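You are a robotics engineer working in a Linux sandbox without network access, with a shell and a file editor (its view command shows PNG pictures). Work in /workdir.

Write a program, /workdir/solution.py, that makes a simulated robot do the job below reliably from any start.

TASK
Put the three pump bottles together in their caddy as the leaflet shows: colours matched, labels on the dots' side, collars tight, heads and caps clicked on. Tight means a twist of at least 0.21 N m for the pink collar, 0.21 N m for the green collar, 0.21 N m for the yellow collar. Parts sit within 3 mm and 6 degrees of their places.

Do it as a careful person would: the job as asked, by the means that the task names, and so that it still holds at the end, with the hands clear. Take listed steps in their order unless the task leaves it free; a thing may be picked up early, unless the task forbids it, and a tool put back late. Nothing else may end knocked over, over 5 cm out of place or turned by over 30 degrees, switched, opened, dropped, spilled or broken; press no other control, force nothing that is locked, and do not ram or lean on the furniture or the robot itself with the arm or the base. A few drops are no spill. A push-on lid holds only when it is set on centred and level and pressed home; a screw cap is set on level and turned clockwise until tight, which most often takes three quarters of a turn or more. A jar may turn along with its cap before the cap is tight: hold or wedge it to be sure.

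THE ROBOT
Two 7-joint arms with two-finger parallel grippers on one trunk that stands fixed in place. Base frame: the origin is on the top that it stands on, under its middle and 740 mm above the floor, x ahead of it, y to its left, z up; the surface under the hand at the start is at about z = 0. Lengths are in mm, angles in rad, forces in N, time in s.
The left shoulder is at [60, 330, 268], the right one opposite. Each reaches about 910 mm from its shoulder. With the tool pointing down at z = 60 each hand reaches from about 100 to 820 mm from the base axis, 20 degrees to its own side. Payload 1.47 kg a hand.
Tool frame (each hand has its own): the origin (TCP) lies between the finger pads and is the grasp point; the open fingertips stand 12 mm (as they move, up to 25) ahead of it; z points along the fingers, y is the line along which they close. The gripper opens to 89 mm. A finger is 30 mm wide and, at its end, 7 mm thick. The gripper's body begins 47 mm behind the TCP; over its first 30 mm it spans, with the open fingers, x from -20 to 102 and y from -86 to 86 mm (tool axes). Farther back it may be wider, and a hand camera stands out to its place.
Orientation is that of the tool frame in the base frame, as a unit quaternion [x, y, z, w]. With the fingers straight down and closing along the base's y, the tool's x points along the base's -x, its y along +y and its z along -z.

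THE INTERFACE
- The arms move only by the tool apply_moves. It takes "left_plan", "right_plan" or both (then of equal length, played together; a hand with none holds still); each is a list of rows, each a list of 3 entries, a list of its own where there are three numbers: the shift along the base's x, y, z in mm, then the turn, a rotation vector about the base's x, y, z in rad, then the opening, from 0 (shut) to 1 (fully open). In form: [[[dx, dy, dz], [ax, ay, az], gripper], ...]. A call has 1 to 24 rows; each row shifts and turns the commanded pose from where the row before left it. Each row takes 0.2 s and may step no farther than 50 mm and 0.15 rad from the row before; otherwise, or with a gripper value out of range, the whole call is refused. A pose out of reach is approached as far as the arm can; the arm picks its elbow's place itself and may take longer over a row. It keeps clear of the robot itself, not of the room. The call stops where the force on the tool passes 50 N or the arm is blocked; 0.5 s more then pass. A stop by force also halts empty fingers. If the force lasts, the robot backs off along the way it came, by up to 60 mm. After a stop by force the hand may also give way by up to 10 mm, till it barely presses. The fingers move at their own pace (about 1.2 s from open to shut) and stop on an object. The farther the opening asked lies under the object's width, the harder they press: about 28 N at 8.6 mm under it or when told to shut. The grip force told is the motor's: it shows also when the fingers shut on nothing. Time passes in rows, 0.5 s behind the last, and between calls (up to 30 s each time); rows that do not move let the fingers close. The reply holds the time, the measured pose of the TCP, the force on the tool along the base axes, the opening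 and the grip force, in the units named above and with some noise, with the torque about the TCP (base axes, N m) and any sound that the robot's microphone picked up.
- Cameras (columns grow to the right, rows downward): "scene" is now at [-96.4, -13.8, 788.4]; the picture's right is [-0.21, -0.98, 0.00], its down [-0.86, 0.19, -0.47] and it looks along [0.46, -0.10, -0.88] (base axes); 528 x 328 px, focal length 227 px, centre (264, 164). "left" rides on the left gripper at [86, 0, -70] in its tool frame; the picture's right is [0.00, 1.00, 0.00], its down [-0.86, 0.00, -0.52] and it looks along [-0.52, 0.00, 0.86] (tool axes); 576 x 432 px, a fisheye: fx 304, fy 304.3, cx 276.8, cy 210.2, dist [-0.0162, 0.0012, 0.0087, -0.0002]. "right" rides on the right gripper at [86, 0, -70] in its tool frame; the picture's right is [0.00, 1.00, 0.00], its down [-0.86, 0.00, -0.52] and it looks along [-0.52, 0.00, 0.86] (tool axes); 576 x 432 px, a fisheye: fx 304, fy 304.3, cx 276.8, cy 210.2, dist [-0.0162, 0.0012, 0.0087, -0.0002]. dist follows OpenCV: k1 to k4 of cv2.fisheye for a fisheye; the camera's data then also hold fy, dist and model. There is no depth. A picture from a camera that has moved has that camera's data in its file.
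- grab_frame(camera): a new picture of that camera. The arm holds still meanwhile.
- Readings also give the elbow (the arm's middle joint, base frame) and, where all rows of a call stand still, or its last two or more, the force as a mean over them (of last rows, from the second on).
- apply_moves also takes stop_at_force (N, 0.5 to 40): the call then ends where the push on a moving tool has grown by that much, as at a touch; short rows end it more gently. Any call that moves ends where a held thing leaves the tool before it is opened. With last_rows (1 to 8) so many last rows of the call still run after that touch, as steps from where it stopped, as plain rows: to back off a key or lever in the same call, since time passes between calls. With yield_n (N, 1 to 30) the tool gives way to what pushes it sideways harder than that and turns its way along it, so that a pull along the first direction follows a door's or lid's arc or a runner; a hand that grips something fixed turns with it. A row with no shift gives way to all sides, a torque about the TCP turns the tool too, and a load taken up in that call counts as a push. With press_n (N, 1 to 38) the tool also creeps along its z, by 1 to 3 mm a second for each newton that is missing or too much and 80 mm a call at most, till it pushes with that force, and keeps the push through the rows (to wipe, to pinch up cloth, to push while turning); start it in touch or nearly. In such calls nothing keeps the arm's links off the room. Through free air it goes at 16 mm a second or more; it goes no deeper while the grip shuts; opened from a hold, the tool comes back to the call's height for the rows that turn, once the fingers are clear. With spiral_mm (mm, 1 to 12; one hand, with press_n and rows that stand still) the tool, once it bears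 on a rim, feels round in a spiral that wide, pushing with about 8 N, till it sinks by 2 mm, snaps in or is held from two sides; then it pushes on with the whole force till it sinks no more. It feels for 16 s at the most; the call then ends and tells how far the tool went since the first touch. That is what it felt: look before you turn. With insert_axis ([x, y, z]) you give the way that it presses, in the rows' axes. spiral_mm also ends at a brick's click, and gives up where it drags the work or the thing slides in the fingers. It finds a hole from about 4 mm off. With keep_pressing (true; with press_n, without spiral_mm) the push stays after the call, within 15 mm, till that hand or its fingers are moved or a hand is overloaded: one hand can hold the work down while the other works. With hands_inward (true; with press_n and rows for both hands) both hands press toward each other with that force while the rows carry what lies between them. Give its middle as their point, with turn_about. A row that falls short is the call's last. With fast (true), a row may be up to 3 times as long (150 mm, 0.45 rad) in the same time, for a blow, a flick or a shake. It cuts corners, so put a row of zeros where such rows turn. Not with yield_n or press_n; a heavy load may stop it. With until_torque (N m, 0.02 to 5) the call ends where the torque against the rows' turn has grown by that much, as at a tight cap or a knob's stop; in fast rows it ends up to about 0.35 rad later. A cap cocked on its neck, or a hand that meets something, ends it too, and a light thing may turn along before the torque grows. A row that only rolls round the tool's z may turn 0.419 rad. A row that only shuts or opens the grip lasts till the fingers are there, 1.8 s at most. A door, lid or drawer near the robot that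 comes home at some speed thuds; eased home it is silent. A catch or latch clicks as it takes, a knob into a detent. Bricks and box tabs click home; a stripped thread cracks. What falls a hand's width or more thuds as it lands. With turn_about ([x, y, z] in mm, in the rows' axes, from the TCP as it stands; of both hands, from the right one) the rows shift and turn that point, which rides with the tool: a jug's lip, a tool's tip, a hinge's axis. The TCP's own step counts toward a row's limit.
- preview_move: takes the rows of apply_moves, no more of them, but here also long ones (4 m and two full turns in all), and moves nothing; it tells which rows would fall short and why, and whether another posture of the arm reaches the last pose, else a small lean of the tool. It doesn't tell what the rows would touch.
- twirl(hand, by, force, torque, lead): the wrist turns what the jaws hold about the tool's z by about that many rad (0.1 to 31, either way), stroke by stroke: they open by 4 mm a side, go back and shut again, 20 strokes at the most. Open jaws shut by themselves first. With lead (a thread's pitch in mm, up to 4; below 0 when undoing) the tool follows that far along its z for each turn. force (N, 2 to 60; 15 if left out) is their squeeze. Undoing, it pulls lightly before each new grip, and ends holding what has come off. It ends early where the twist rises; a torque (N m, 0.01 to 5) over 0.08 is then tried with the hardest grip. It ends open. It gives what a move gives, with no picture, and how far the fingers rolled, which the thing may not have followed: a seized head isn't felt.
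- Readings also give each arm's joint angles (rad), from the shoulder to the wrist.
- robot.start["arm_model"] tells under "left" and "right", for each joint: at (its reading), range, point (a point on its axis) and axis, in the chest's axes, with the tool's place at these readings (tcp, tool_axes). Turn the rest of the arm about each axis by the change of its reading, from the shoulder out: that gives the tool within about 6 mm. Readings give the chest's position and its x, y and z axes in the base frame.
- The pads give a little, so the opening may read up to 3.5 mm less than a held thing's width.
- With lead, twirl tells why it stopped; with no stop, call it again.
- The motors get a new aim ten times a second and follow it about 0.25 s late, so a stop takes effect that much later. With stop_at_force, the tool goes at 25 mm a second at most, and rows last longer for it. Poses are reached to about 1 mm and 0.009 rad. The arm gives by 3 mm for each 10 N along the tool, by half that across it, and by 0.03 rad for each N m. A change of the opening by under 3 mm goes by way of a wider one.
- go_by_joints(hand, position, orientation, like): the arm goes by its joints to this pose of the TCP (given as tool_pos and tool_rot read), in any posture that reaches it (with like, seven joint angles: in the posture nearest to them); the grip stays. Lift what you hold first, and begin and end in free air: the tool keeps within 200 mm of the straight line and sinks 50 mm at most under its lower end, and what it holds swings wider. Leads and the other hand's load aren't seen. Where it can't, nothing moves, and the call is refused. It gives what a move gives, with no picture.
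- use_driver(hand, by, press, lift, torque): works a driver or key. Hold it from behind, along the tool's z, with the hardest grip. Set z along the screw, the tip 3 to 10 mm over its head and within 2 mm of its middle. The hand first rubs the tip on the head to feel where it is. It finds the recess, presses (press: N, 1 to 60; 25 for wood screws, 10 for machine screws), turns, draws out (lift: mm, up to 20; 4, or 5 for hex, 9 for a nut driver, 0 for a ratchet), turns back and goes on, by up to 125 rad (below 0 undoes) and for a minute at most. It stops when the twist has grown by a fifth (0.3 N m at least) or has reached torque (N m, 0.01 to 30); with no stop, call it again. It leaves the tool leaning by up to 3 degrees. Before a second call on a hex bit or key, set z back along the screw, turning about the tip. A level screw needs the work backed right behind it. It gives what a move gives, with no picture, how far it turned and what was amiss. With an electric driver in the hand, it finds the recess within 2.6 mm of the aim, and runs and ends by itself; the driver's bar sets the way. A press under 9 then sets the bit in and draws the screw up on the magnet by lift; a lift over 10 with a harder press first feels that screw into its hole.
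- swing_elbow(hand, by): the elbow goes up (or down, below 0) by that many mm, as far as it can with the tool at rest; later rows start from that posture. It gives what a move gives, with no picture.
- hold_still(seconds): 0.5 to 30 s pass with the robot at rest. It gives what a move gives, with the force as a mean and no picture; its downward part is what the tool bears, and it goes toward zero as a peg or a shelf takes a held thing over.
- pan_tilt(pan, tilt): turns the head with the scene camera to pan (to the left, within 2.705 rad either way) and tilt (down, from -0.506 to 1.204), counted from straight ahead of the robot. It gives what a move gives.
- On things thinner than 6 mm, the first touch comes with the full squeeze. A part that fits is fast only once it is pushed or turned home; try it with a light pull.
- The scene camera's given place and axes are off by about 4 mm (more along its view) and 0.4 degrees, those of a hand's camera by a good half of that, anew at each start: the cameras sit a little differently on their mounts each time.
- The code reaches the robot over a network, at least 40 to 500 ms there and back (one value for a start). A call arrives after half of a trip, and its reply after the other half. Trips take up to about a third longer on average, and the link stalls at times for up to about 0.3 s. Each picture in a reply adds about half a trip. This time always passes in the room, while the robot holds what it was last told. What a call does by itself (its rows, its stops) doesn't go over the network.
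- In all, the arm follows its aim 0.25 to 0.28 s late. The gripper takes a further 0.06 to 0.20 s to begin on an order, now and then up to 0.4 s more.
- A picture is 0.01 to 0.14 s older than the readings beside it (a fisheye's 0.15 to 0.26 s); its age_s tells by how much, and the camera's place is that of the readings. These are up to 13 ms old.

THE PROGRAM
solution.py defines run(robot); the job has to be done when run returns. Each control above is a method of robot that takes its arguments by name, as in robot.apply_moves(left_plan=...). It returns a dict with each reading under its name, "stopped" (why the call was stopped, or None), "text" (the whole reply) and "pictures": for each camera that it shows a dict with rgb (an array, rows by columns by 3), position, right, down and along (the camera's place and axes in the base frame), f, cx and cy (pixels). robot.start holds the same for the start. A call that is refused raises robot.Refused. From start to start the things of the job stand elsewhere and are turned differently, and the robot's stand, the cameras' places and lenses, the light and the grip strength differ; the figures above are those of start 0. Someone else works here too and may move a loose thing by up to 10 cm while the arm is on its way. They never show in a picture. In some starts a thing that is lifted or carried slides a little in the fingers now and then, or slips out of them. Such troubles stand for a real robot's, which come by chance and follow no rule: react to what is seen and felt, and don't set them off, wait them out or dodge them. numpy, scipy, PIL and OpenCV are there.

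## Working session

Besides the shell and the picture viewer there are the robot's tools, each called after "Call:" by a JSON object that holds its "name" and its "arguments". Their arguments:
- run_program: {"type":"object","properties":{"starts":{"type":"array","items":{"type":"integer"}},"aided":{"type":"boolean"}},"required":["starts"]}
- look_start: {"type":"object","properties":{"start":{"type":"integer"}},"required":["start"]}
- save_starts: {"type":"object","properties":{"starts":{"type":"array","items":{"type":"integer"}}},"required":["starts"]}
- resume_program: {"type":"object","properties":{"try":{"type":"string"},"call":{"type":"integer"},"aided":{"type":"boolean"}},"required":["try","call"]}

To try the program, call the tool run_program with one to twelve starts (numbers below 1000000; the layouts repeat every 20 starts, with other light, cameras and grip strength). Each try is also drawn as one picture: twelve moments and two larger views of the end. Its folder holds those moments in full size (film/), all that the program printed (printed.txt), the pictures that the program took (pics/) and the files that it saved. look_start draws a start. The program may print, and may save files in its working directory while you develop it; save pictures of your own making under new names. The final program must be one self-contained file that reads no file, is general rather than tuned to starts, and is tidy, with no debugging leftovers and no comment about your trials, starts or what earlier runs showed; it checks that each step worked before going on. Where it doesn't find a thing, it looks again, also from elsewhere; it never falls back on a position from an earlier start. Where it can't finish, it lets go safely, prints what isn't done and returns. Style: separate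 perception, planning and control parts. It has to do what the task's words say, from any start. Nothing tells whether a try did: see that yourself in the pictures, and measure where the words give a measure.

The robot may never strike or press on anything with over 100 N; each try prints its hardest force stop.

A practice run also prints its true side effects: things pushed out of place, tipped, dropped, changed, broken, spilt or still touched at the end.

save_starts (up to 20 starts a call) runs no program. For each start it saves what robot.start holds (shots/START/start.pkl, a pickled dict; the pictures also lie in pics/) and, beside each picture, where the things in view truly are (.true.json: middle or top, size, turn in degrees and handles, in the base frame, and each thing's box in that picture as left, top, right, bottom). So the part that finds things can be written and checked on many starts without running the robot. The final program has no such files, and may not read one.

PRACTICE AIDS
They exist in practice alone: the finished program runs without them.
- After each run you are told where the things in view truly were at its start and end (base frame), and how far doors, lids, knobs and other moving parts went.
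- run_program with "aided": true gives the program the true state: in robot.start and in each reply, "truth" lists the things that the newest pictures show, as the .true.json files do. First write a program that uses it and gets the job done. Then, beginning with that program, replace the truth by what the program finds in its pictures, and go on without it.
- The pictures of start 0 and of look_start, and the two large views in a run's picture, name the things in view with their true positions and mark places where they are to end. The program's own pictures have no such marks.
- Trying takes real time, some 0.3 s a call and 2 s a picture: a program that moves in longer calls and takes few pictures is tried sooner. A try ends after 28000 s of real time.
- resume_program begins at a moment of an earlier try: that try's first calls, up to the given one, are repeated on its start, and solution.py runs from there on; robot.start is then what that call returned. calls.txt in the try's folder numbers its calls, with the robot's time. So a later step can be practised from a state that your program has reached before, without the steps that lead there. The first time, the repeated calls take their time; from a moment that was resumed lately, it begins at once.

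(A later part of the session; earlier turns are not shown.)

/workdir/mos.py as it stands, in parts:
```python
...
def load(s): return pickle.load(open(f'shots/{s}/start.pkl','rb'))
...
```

View /workdir/v/sc0.png

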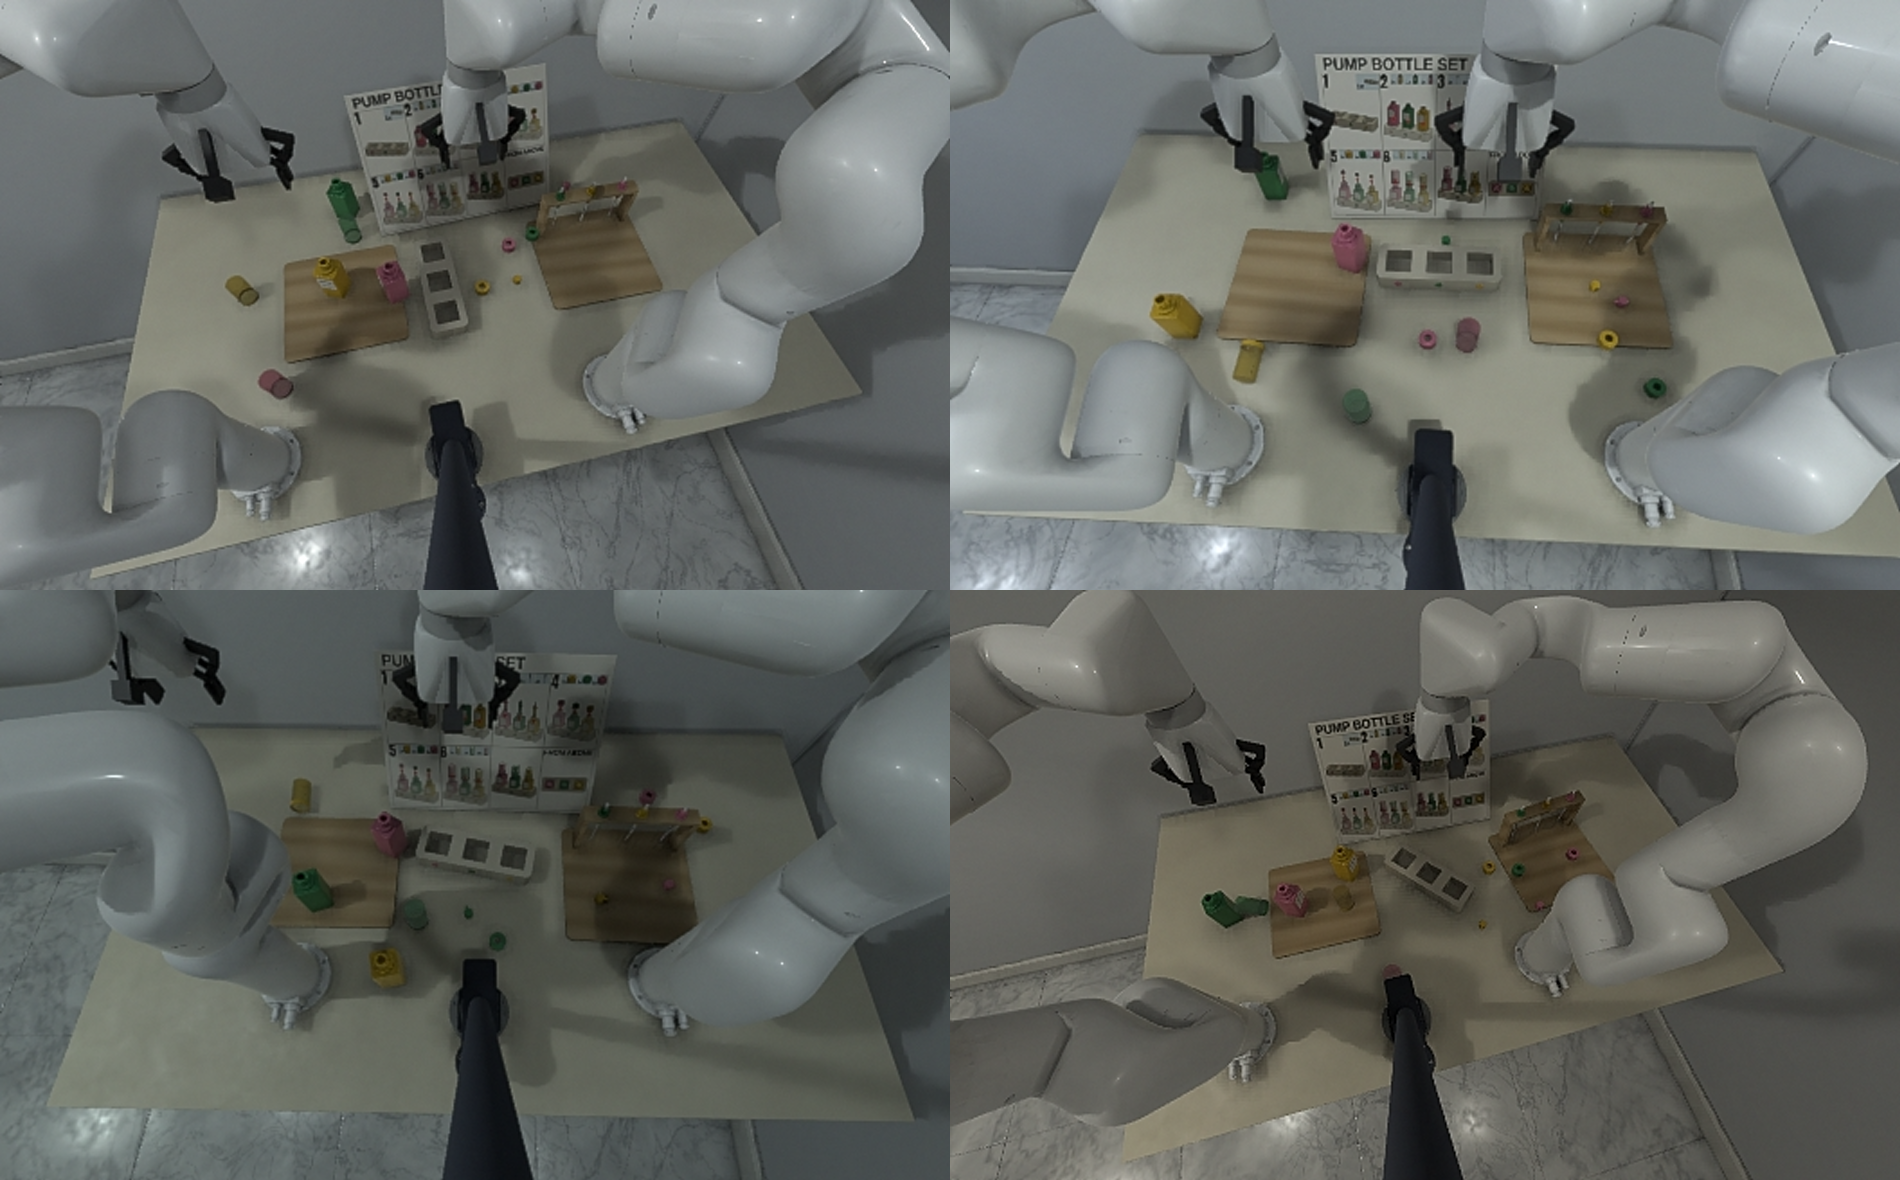

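```bash
cd /workdir && cat > lib0.py <<'E'
import numpy as np, cv2, pickle, math
from scipy.spatial.transform import Rotation as Rot
def RZ(a): return Rot.from_rotvec([0,0,a]).as_matrix()
def RY(a): return Rot.from_rotvec([0,a,0]).as_matrix()
def RX(a): return Rot.from_rotvec([a,0,0]).as_matrix()
DOWN=np.diag([-1.,1,-1])
class Arm:
    def __init__(s,robot):
        s.r=robot; s.last=robot.start; s.shots=[]
        s.p={h:np.array(robot.start[h+'_tool_pos'],float) for h in('left','right')}
        s.R={h:Rot.from_quat(robot.start[h+'_tool_rot']).as_matrix() for h in('left','right')}
        s.g={h:1.0 for h in('left','right')}
    def sync(s,h):
        s.p[h]=np.array(s.last[h+'_tool_pos'],float); s.R[h]=Rot.from_quat(s.last[h+'_tool_rot']).as_matrix()
    def go(s,h,p=None,R=None,g=None,step=45,**kw):
        p=s.p[h] if p is None else np.array(p,float); R=s.R[h] if R is None else R
        if g is not None: s.g[h]=g
        d=p-s.p[h]; w=Rot.from_matrix(R@s.R[h].T).as_rotvec()
        n=max(1,math.ceil(np.linalg.norm(d)/step),math.ceil(np.linalg.norm(w)/0.14))
        k=n
        while k>0:
            m=min(k,24); k-=m
            s.last=s.r.apply_moves(**{h+'_plan':[[(d/n).tolist(),(w/n).tolist(),s.g[h]]]*m},**kw)
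            if s.last['stopped']: print('STOP',s.last['stopped']); s.sync(h); return s.last
        s.p[h]=p; s.R[h]=R
        return s.last
    def shot(s,c,name=None):
        r=s.r.grab_frame(camera=c); pic=r['pictures'][c]
        s.shots.append((name,c,pic,r.get('truth'),{k:v for k,v in r.items() if k not in('pictures','text','truth')})); return pic
    def save(s): pickle.dump(s.shots,open('shots.pkl','wb'))
E
cat lib0.py > solution.py; cat >> solution.py <<'E'
def run(robot):
    A=Arm(robot)
    r=A.go('right',[400,-20,260],RY(-0.6)@DOWN); print(r['text']); print(r.keys(), list(r['pictures']))
    r=robot.grab_frame(camera='right'); print(r['text']); print(r.keys())
    A.shot('right')
    A.go('right',[470,-70,230],RY(-0.75)@DOWN); A.shot('right')
    A.go('right',[470,70,230],RY(-0.75)@DOWN); A.shot('right')
    A.go('right',[490,70,110],RY(-0.65)@DOWN); A.shot('right')
    A.go('right',[490,-70,110],RY(-0.65)@DOWN); A.shot('right')
    A.go('right',[380,-70,200],DOWN)
    A.go('right',[370,0,90],RY(-0.3)@DOWN); A.shot('right')
    A.go('right',[370,-100,200],DOWN)
    A.go('right',[400,-290,130],RY(-0.6)@DOWN); A.shot('right')
    A.go('right',[460,-290,220],DOWN); A.shot('right')
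    A.go('right',[370,-310,70],DOWN); A.shot('right')
    A.go('right',[260,-296,70],DOWN); A.shot('right')
    A.go('right',[260,-20,200],DOWN)
    A.go('right',[260,-20,100],DOWN); A.shot('right')
    A.go('left',[410,166,150],DOWN); A.shot('left')
    A.go('left',[410,166,250],DOWN)
    A.go('left',[230,317,150],RZ(0.8)@DOWN); A.shot('left')
    A.shot('scene')
    print(robot.preview_move(left_plan=[[[0,0,0],[0,0,3.0],1],[[900,0,0],[0,0,0],1]]))
    A.save()
E
```

```text
(no output)
```

Call:
{"name": "run_program", "arguments": {"starts": [1], "aided": true}}

```text
start 1: the program ran to its end; ended at 37 s after 33 calls; force stops 0; side effects: none; picture: runs/003_start1/film.png
truly, at the start (base frame, mm): bottle caddy middle [395.0, 0.0, 20.0], turned -90.0 degrees; pink bottle middle [410.0, 166.0, 61.0], turned 162.0 degrees; pink pump middle [463.0, -360.0, 83.0], turned -90.0 degrees; green bottle middle [583.0, 348.0, 53.0], turned 5.0 degrees; green pump middle [463.0, -220.0, 83.0], turned -90.0 degrees; yellow bottle middle [262.0, 448.0, 53.0], turned -180.0 degrees; yellow pump middle [463.0, -290.0, 83.0], turned -90.0 degrees; pink collar middle [252.0, 16.0, 9.0], turned -23.0 degrees; pink pump head middle [338.0, -331.0, 16.0], turned -174.0 degrees; pink travel cap middle [253.0, -53.0, 32.0], turned 155.0 degrees; green collar middle [180.0, -366.0, 9.0], turned 179.0 degrees; green pump head middle [464.0, -13.0, 8.0], turned -58.0 degrees; green travel cap middle [122.0, 122.0, 32.0], turned 36.0 degrees; yellow collar middle [260.0, -296.0, 17.0], turned -101.0 degrees; yellow pump head middle [367.0, -287.0, 16.0], turned -118.0 degrees; yellow travel cap middle [194.0, 317.0, 19.0], turned 88.0 degrees
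truly, at the end (base frame, mm): bottle caddy middle [395.0, 0.0, 20.0], turned -90.0 degrees; pink bottle middle [410.0, 166.0, 61.0], turned 162.0 degrees; pink pump middle [463.0, -360.0, 83.0], turned -90.0 degrees; green bottle middle [583.0, 348.0, 53.0], turned 5.0 degrees; yellow bottle middle [262.0, 448.0, 53.0], turned -180.0 degrees; yellow pump middle [463.0, -290.0, 83.0], turned -90.0 degrees; pink collar middle [252.0, 16.0, 9.0], turned -23.0 degrees; pink pump head middle [338.0, -331.0, 16.0], turned -174.0 degrees; pink travel cap middle [253.0, -53.0, 32.0], turned 155.0 degrees; green collar middle [180.0, -366.0, 9.0], turned 179.0 degrees; green pump head middle [464.0, -13.0, 8.0], turned -58.0 degrees; green travel cap middle [122.0, 122.0, 32.0], turned 36.0 degrees; yellow collar middle [260.0, -296.0, 17.0], turned -101.0 degrees; yellow pump head middle [367.0, -287.0, 16.0], turned -118.0 degrees; yellow travel cap middle [194.0, 317.0, 19.0], turned 88.0 degrees; bottle board middle [358.0, 263.0, 4.0], turned -91.0 degrees
 short by 357.0 mm and 0.0 rad; no clear posture reaches the last pose from here)', 'left hand would fall short': 'row 2 (row 2: the arm is stretched; short by 357.0 mm and 0.0 rad; no clear posture reaches the last pose from here)', 'truth': [{'name': 'bottle caddy', 'centre': [395.0, 0.0, 20.0], 'size': [228.0, 76.0, 40.0], 'yaw': -90.0, 'tilt': 0, 'foot_top_z': [0.0, 40.0]}, {'name': 'pink bottle', 'centre': [410.0, 166.0, 61.0], 'size': [46.0, 46.0, 106.0], 'yaw': 162.0, 'tilt': 0, 'foot_top_z': [8.0, 114.0]}, {'name': 'pink pump', 'centre': [463.0, -360.0, 83.0], 'size': [21.0, 21.0, 125.0], 'yaw': -90.0, 'tilt': 0, 'foot_top_z': [20.0, 145.0]}, {'name': 'green bottle', 'centre': [583.0, 348.0, 53.0], 'size': [46.0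, 46.0, 106.0], 'yaw': 5.0, 'tilt': 0, 'foot_top_z': [0.0, 106.0]}, {'name': 'yellow bottle', 'centre': [262.0, 448.0, 53.0], 'size': [46.0, 46.0, 106.0], 'yaw': -180.0, 'tilt': 0, 'foot_top_z': [0.0, 106.0]}, {'name': 'yellow pump', 'centre': [463.0, -290.0, 83.0], 'size': [21.0, 21.0, 125.0], 'yaw': -90.0, 'tilt': 0, 'foot_top_z': [20.0, 145.0]}, {'name': 'pink collar', 'centre': [252.0, 16.0, 9.0], 'size': [31.0, 31.0, 18.0], 'yaw': -23.0, 'tilt': 0, 'foot_top_z': [0.0, 18.0]}, {'name': 'pink pump head', 'centre': [338.0, -331.0, 16.0], 'size': [17.0, 23.0, 15.0], 'yaw': -174.0, 'tilt': 0, 'foot_top_z': [8.0, 23.0]}, {'name': 'pink travel cap', 'centre': [253.0, -53.0, 32.0], 'size': [39.0, 39.0, 64.0], 'yaw': 155.0, 'tilt': 0, 'foot_top_z': [0.0, 64.0]}, {'name': 'green collar', 'centre': [180.0, -366.0, 9.0], 'size': [31.0, 31.0, 18.0], 'yaw': 179.0, 'tilt': 0, 'foot_top_z': [0.0, 18.0]}, {'name': 'green pump head', 'centre': [464.0, -13.0, 8.0], 'size': [17.0, 23.0, 15.0], 'yaw': -58.0, 'tilt': 0, 'foot_top_z': [0.0, 15.0]}, {'name': 'green travel cap', 'centre': [122.0, 122.0, 32.0], 'size': [39.0, 39.0, 64.0], 'yaw': 36.0, 'tilt': 0, 'foot_top_z': [0.0, 64.0]}, {'name': 'yellow collar', 'centre': [260.0, -296.0, 17.0], 'size': [31.0, 31.0, 18.0], 'yaw': -101.0, 'tilt': 0, 'foot_top_z': [8.0, 26.0]}, {'name': 'yellow pump head', 'centre': [367.0, -287.0, 16.0], 'size': [17.0, 23.0, 15.0], 'yaw': -118.0, 'tilt': 0, 'foot_top_z': [8.0, 23.0]}, {'name': 'yellow travel cap', 'centre': [194.0, 317.0, 19.0], 'size': [39.0, 39.0, 64.0], 'yaw': 88.0, 'tilt': 90, 'foot_top_z': [-4.0, 43.0]}, {'name': 'bottle board', 'centre': [358.0, 263.0, 4.0], 'size': [250.0, 240.0, 8.0], 'yaw': -91.0, 'tilt': 0, 'foot_top_z': [0.0, 8.0]}], 'pictures': {}}
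```

```bash
cd /workdir && ls runs/003_start1 runs/003_start1/pics | head -60; cut -c1-700 runs/003_start1/printed.txt; head -5 runs/003_start1/calls.txt | cut -c1-300
cat > m.py <<'E'
import sys,cv2,numpy as np
# m.py out scale cols rot files...
out,sc,cols,rot=sys.argv[1],float(sys.argv[2]),int(sys.argv[3]),int(sys.argv[4])
ims=[]
for f in sys.argv[5:]:
    crop=None
    if '@' in f: f,c=f.split('@'); crop=list(map(int,c.split(',')))
    im=cv2.imread(f)
    if crop: im=im[crop[1]:crop[3],crop[0]:crop[2]]
    if rot: im=im[::-1,::-1]
    im=cv2.resize(im,None,fx=sc,fy=sc,interpolation=cv2.INTER_CUBIC if sc>1 else cv2.INTER_AREA)
    im=np.ascontiguousarray(im); cv2.putText(im,f.split('/')[-1][:-4],(3,12),0,0.4,(0,255,255),1)
    ims.append(im)
H=max(i.shape[0] for i in ims);W=max(i.shape[1] for i in ims)
rows=(len(ims)+cols-1)//cols
M=np.zeros((H*rows,W*cols,3),np.uint8)
for k,i in enumerate(ims): M[k//cols*H:k//cols*H+i.shape[0],k%cols*W:k%cols*W+i.shape[1]]=i
cv2.imwrite('v/'+out+'.png',M)
E
```

```text
runs/003_start1:
calls.txt
film
film.png
pics
printed.txt
shots.pkl
solution.py

runs/003_start1/pics:
000_left.json
000_left.png
000_right.json
000_right.png
000_scene.json
000_scene.png
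002_right.json
002_right.png
003_right.json
003_right.png
005_right.json
005_right.png
008_right.json
008_right.png
010_right.json
010_right.png
012_right.json
012_right.png
016_right.json
016_right.png
020_right.json
020_right.png
022_right.json
022_right.png
024_right.json
024_right.png
027_right.json
027_right.png
030_right.json
030_right.png
033_left.json
033_left.png
036_left.json
036_left.png
037_scene.json
037_scene.png
time_s: 1.8
left_tool_pos: [402.6, 228.4, 289.7]
left_tool_rot: [-0.001, 1.0, 0.0, 0.001]
left_wrist_force: [0.8, 0.3, -0.4]
left_moment: [-0.02, -0.03, 0.04]
left_grip_width: 88.9
left_finger_force: 0.0
left_joint angles: [1.421, -0.716, -0.85, 2.234, -0.52, 1.447, -2.358]
left_elbow: [76.7, 497.4, 511.1]
right_tool_pos: [400.0, -20.3, 260.0]
right_tool_rot: [0.002, 0.956, -0.001, 0.295]
right_wrist_force: [-0.8, -0.1, -0.7]
right_moment: [0.01, 0.02, -0.03]
right_grip_width: 88.6
right_finger_force: 0.0
right_joint angles: [0.641, -0.298, 0.241, 2.407, -0.604, 0.719, -1.854]
right_elbow: [21.4, -341.7, 563.8]
right joints allow a turn about the tool's z of: [5.934, -1.222]
chest position: [-0.1, -0.0, 267.9]
chest axes: [[1.0, 0.0, 0.0], [0.0, 1.0, 0.0], [0.0, 0.0, 1.0]]
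head pan, tilt: [0.047, 1.063]
dict_keys(['stopped', 'text', 'time_s', 'left_tool_pos', 'left_tool_rot', 'left_wrist_force', 'left_moment', 'left_grip_width', 'left_finger_force', 'left_joint angles', 'left_elbow', 'right_tool_pos', 'right_tool_rot', 'right_wrist_force', 'right_moment', 'right_grip_width', 'right_finger_force', 'right_joint angles', 'right_elbow', "right joints allow a turn about the tool's z of", 'chest position', 'chest axes', 'head pan, tilt', 'truth', 'pictures']) []
taken
dict_keys(['stopped', 'text', 'taken', 'truth', 'pictures'])
{'stopped': None, 'text': 'left hand would fall short: row 2 (row 2: the arm is stretched; short by 357.0 mm and 0.0 rad; no clear posture reaches the last pose from here)', 'left hand would fall short': 'row 2 (row 2: the arm is stretched; short by 357.0 mm and 0.0 rad; no clear posture reaches the last pose from here)', 'truth': [{'name': 'bottle caddy', 'centre': [395.0, 0.0, 20.0], 'size': [228.0, 76.0, 40.0], 'yaw': -90.0, 'tilt': 0, 'foot_top_z': [0.0, 40.0]}, {'name': 'pink bottle', 'centre': [410.0, 166.0, 61.0], 'size': [46.0, 46.0, 106.0], 'yaw': 162.0, 'tilt': 0, 'foot_top_z': [8.0, 114.0]}, {'name': 'pink pump', 'centre': [463.0, -360.0, 83.0], 'size': [21.0, 21.0, 125.0], 'yaw':
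1 1.8 s apply_moves
2 2.1 s grab_frame
3 2.5 s grab_frame
4 4.0 s apply_moves
5 4.2 s grab_frame
```

```bash
cd /workdir && P=runs/003_start1/pics; python3 m.py a 1.6 2 1 $P/005_right.png $P/008_right.png $P/012_right.png $P/010_right.png
```

```text
(no output)
```

View /workdir/v/a.png

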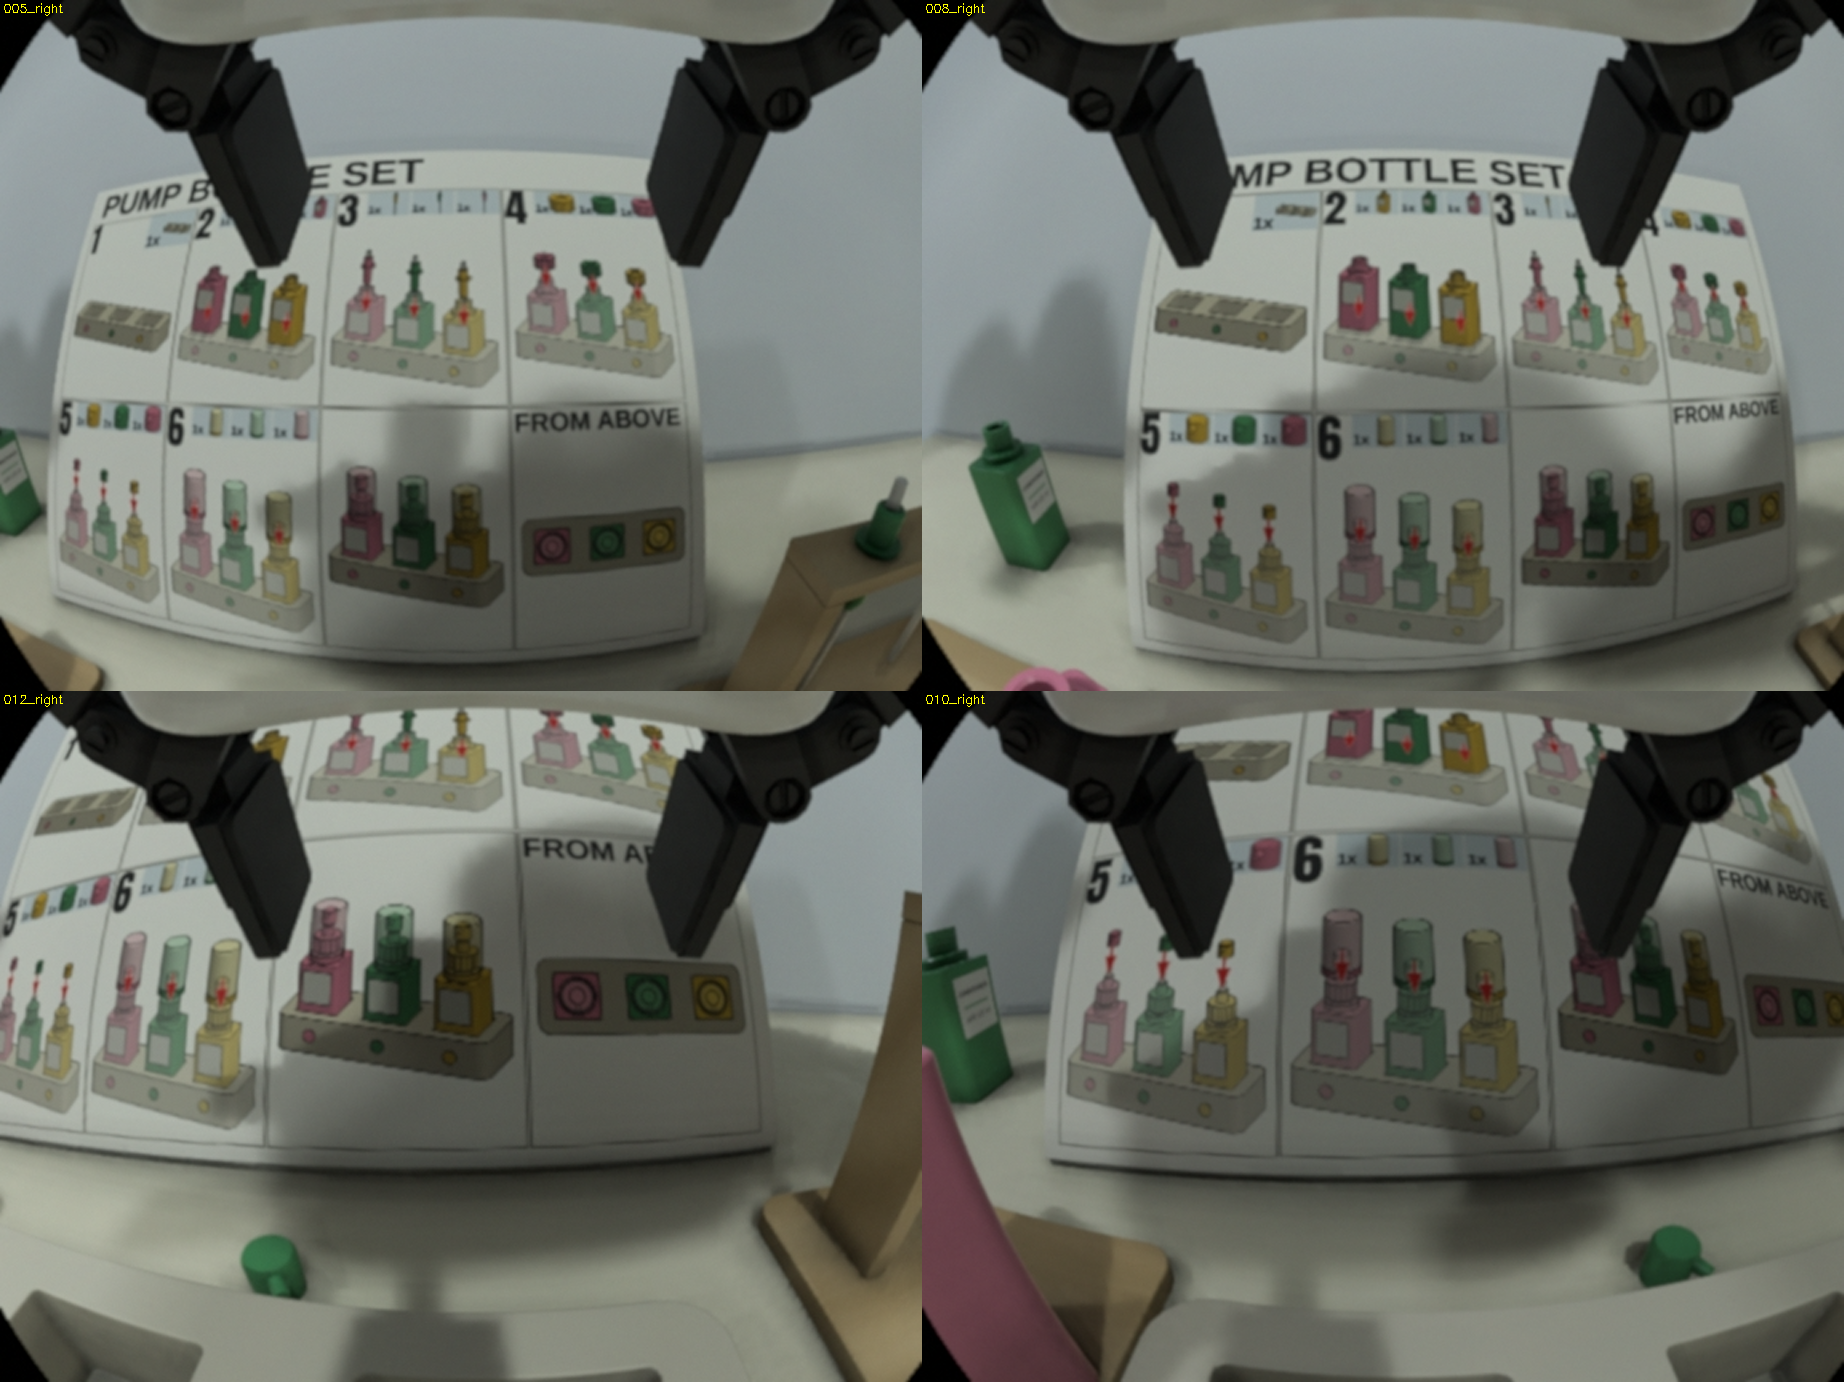

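```bash
cd /workdir && P=runs/003_start1/pics; python3 m.py a 1.1 3 1 $P/016_right.png $P/020_right.png $P/022_right.png $P/024_right.png $P/027_right.png $P/030_right.png $P/033_left.png $P/036_left.png
```

```text
(no output)
```

View /workdir/v/a.png

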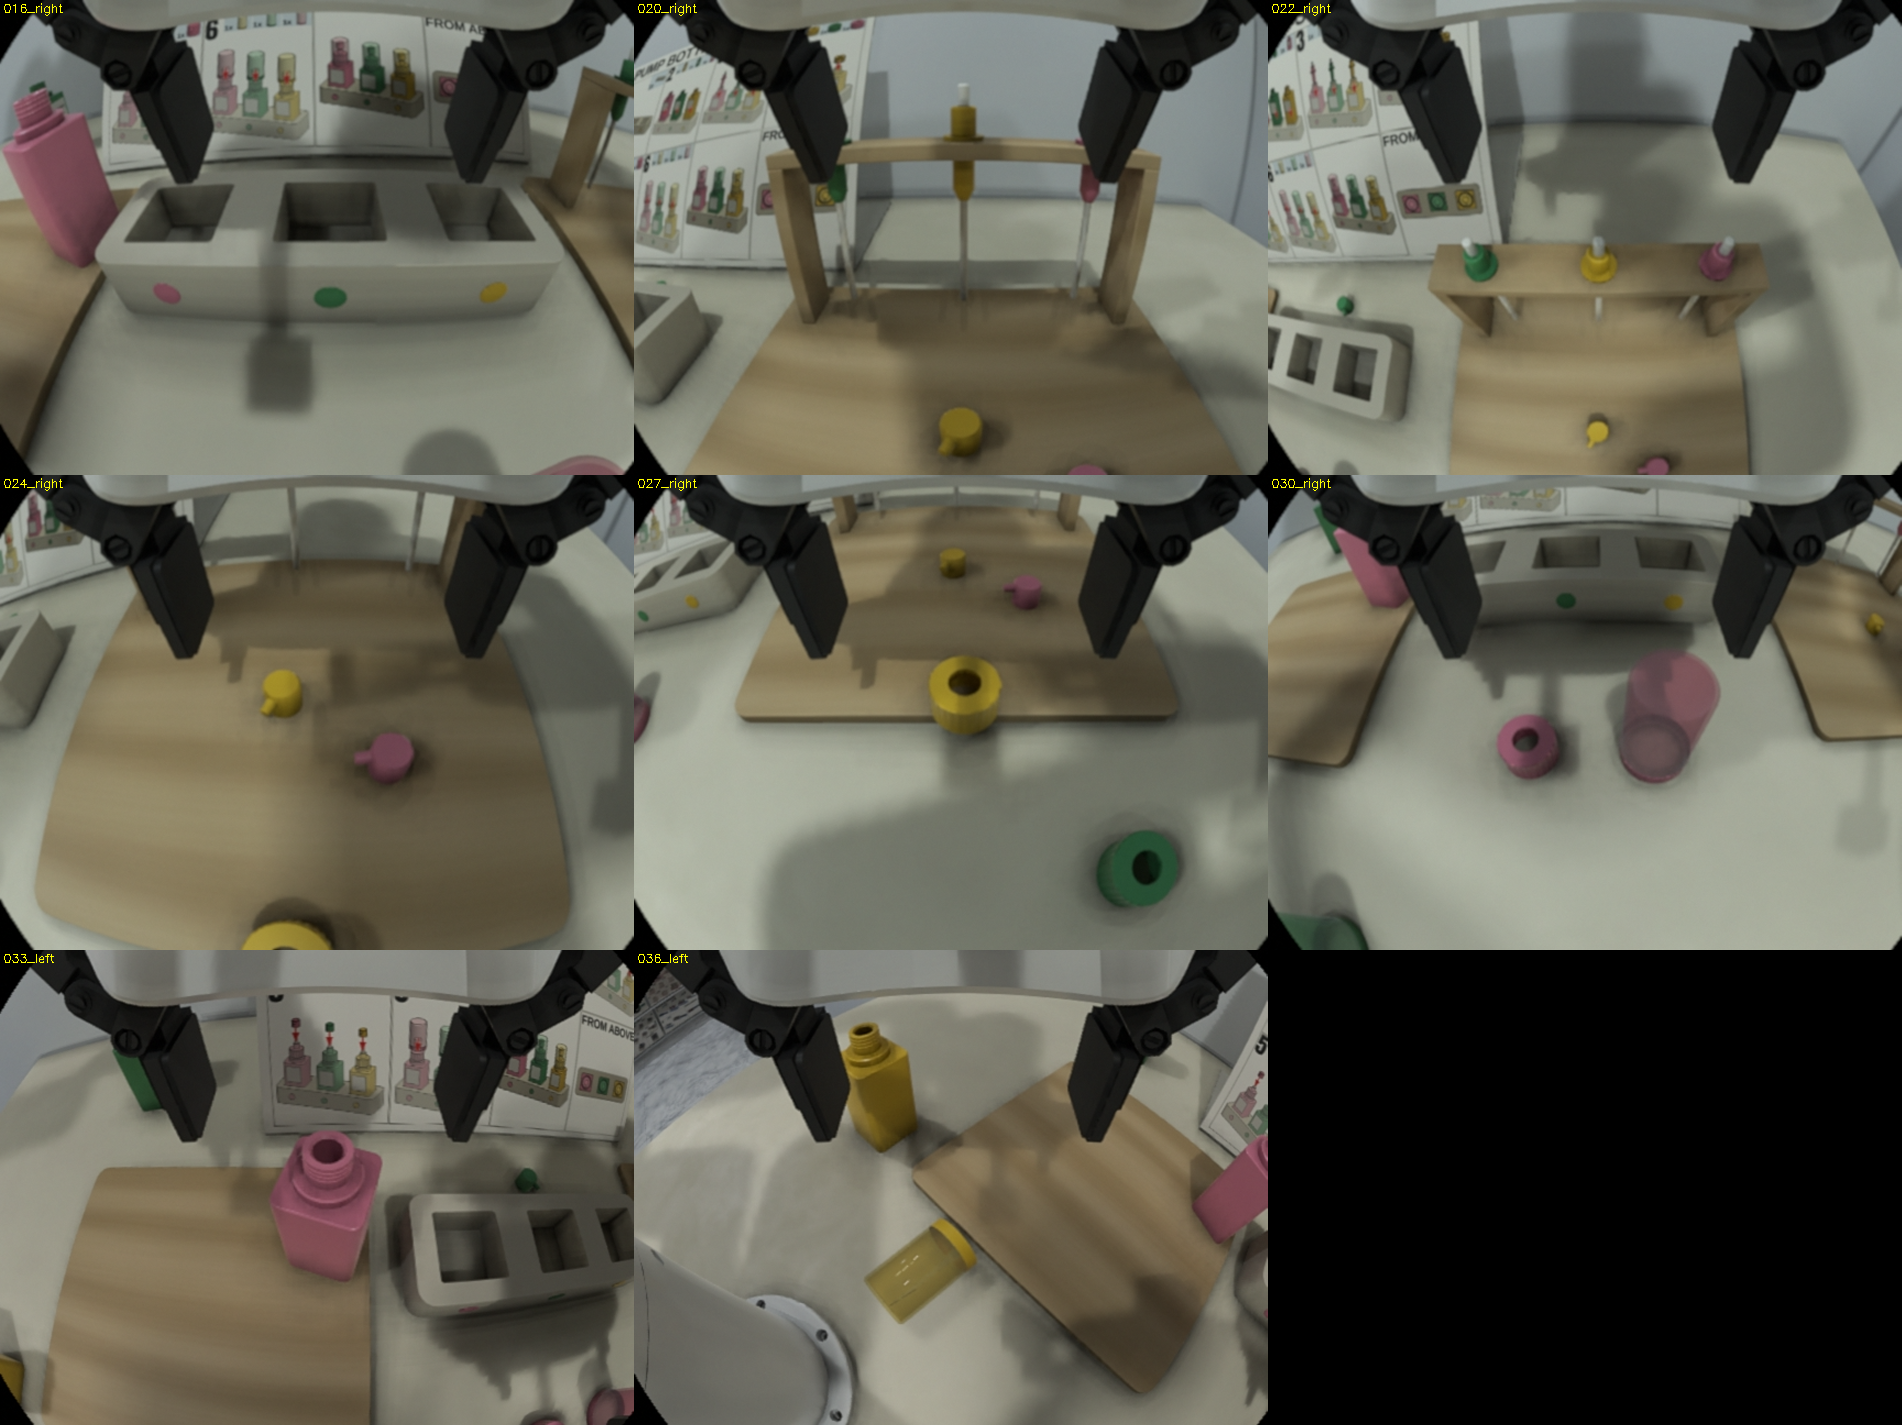

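```bash
cd /workdir; python3 -c "
import cv2,pickle,numpy as np
print(cv2.imread('runs/003_start1/film.png').shape)
ims=[pickle.load(open(f'shots/{s}/start.pkl','rb'))['pictures']['scene']['rgb'][...,::-1][20:290,40:500] for s in range(4,20)]
cv2.imwrite('v/a.png',np.vstack([np.hstack(ims[i:i+4]) for i in range(0,16,4)]))
"; ls runs/003_start1/film
```

```text
(1000, 1280, 3)
00_0s.png
01_6s.png
02_6s.png
03_12s.png
04_19s.png
05_19s.png
06_25s.png
07_25s.png
08_32s.png
09_36s.png
10_36s.png
11_37s.png
```

View /workdir/v/a.png

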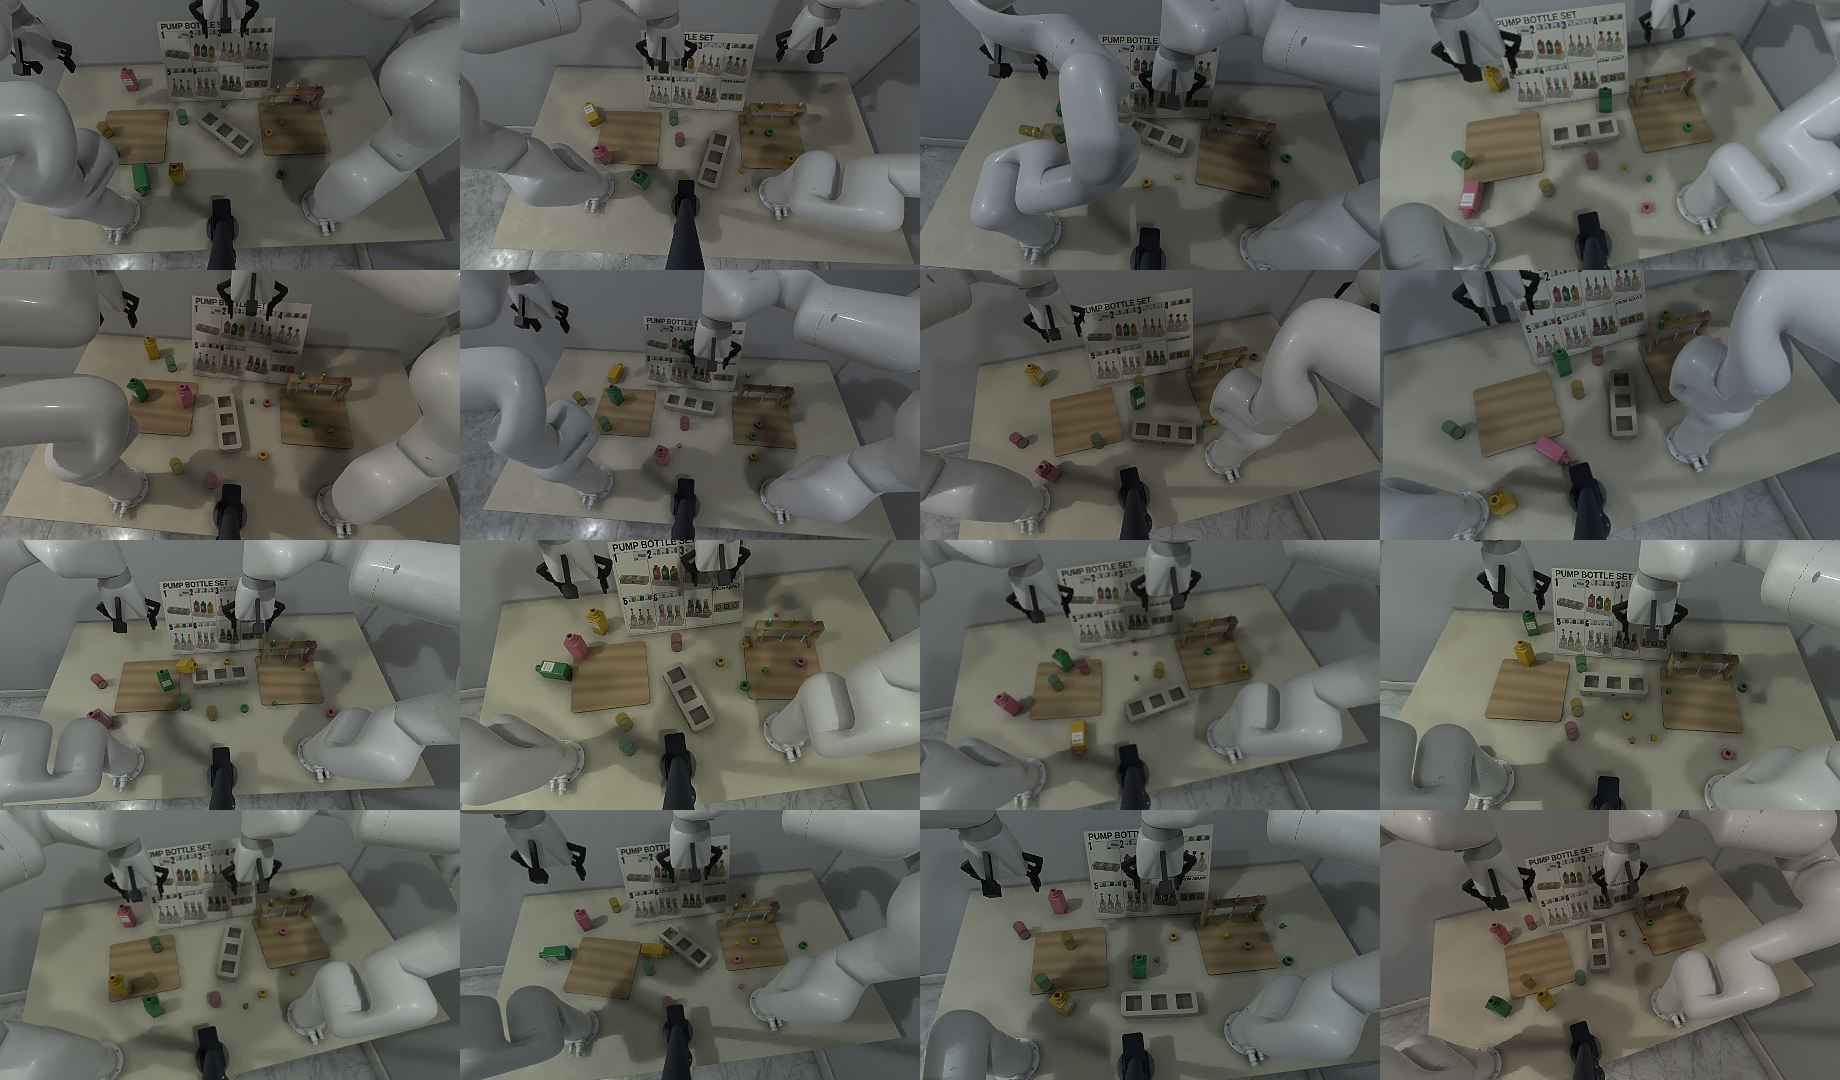

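View /workdir/runs/003_start1/film.png

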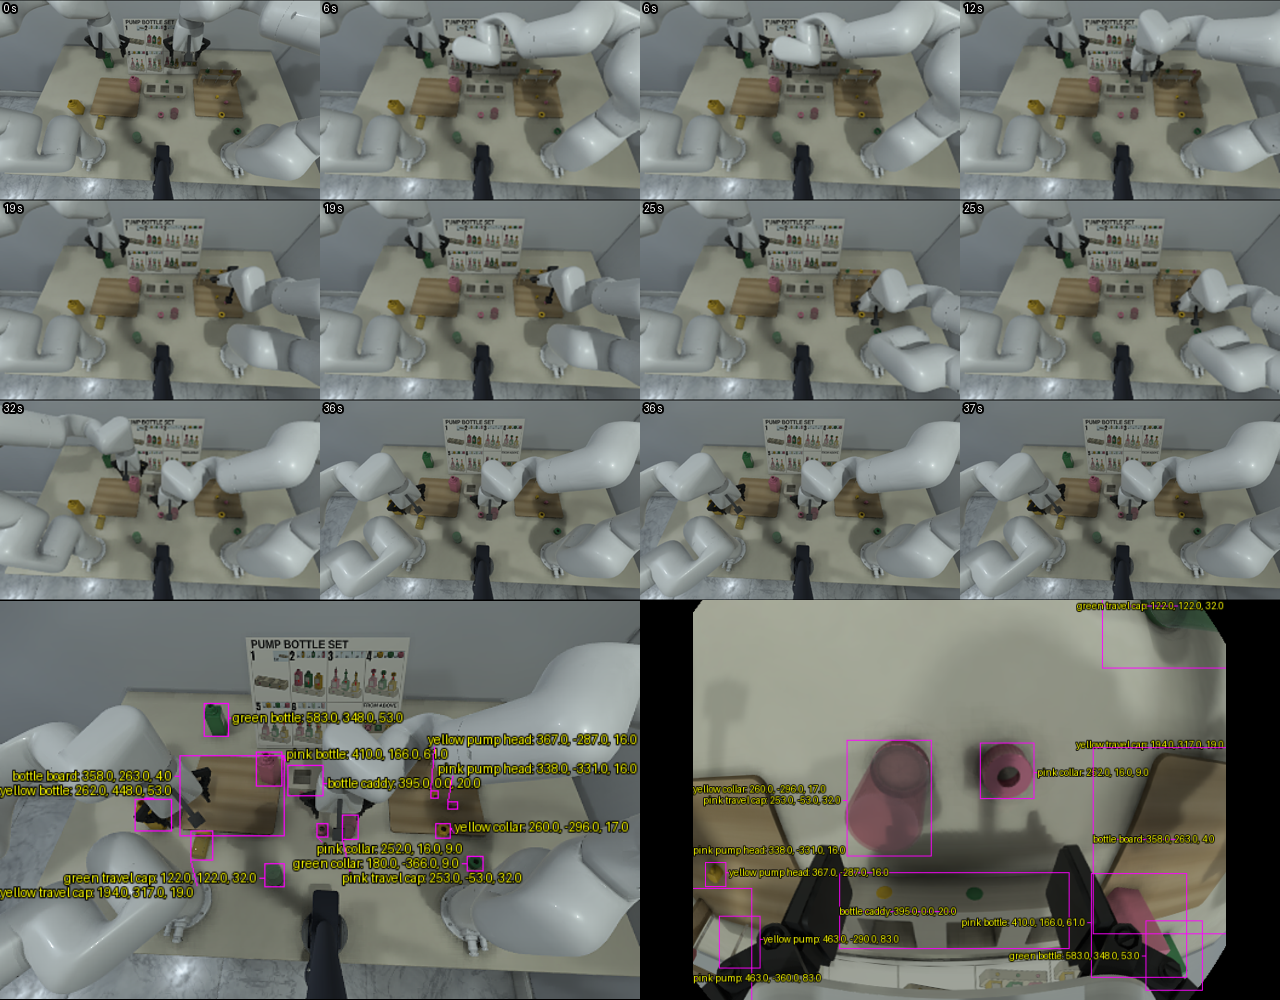

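```bash
cd /workdir && cat lib0.py > solution.py; cat >> solution.py <<'E'
def run(robot):
    A=Arm(robot)
    def shot(h,n):
        A.last=robot.apply_moves(**{h+'_plan':[[[0,0,0],[0,0,0],A.g[h]]]*2})
        A.shot(h,n); A.shots[-1][4].update({k:v for k,v in A.last.items() if k not in('pictures','text','truth')})
        l=A.last; print(n,l['time_s'],np.round(A.p[h]-l[h+'_tool_pos'],1),l[h+'_joint angles'],l[h+'_elbow'])
    D=lambda yaw,tilt=0: RZ(yaw)@RY(-tilt)@DOWN
    # gripper of the left seen by the right
    A.go('left',[380,130,300],D(0))
    A.go('right',[380,-130,300],D(0))
    A.go('right',[380,-30,370],D(np.pi/2,1.03)); shot('right','grip_side')
    A.go('left',[380,130,300],D(-np.pi/2)); shot('right','grip_front')
    A.go('left',g=0.45); A.go('left'); shot('right','grip_front45')
    A.go('left',g=0.0); A.go('left'); shot('right','grip_front0')
    A.go('left',[380,130,300],D(0)); shot('right','grip_side0')
    A.go('left',[380,130,200],D(0)); shot('right','grip_side0b')
    A.go('left',[400,330,300],D(0),g=1)
    # calibration views round the caddy and small parts
    A.go('right',[380,-60,300],D(0))
    for yaw in(0,1.2,2.4):
        A.go('right',[330,-40,200],D(yaw)); shot('right','cal%.1f'%yaw)
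    A.go('right',[260,-80,120],D(2.4)); shot('right','calb')
    A.go('right',[260,-80,120],D(1.2)); shot('right','calc')
    A.go('right',[260,-80,120],D(0)); shot('right','cald')
    A.go('right',[260,-80,120],D(-0.9)); shot('right','cale')
    A.go('right',[395,0,110],D(0)); shot('right','caddytop')
    A.go('right',[395,0,110],D(1.57)); shot('right','caddytop2')
    A.go('right',[300,-60,220],D(1.57))
    A.go('right',[180,-40,200],D(2.9,0.5)); shot('right','post')
    A.go('right',[300,-250,260],D(1.57))
    A.go('right',[560,-250,260],D(1.57,0.6)); shot('right','leafside')
    A.go('right',[460,-250,260],D(0.8,0.2)); shot('right','rack0')
    A.go('right',[460,-290,200],D(0,0.0)); shot('right','rack1')
    A.go('right',[420,-290,150],D(0,0.9)); shot('right','rack2')
    A.go('right',[420,-290,280],D(0,0.0))
    A.go('left',[488,320,180],D(0)); shot('left','b0')
    A.go('left',[488,320,180],D(-1.5)); shot('left','b1')
    A.go('left',[488,320,180],D(0.7)); shot('left','b2')
    A.go('left',[440,320,120],D(0,0.9)); shot('left','b3')
    A.go('left',[299,200,200],D(-0.7))
    A.go('left',[299,114,120],D(-1.5)); shot('left','c0')
    A.go('left',[299,114,120],D(0)); shot('left','c1')
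    A.go('left',[260,180,120],D(-1.5,0.5))
    A.go('left',[260,180,70],D(-1.5,0.8)); shot('left','c2')
    A.go('left',[260,180,200],D(-1.5,0.))
    A.save()
E
```

```text
(no output)
```

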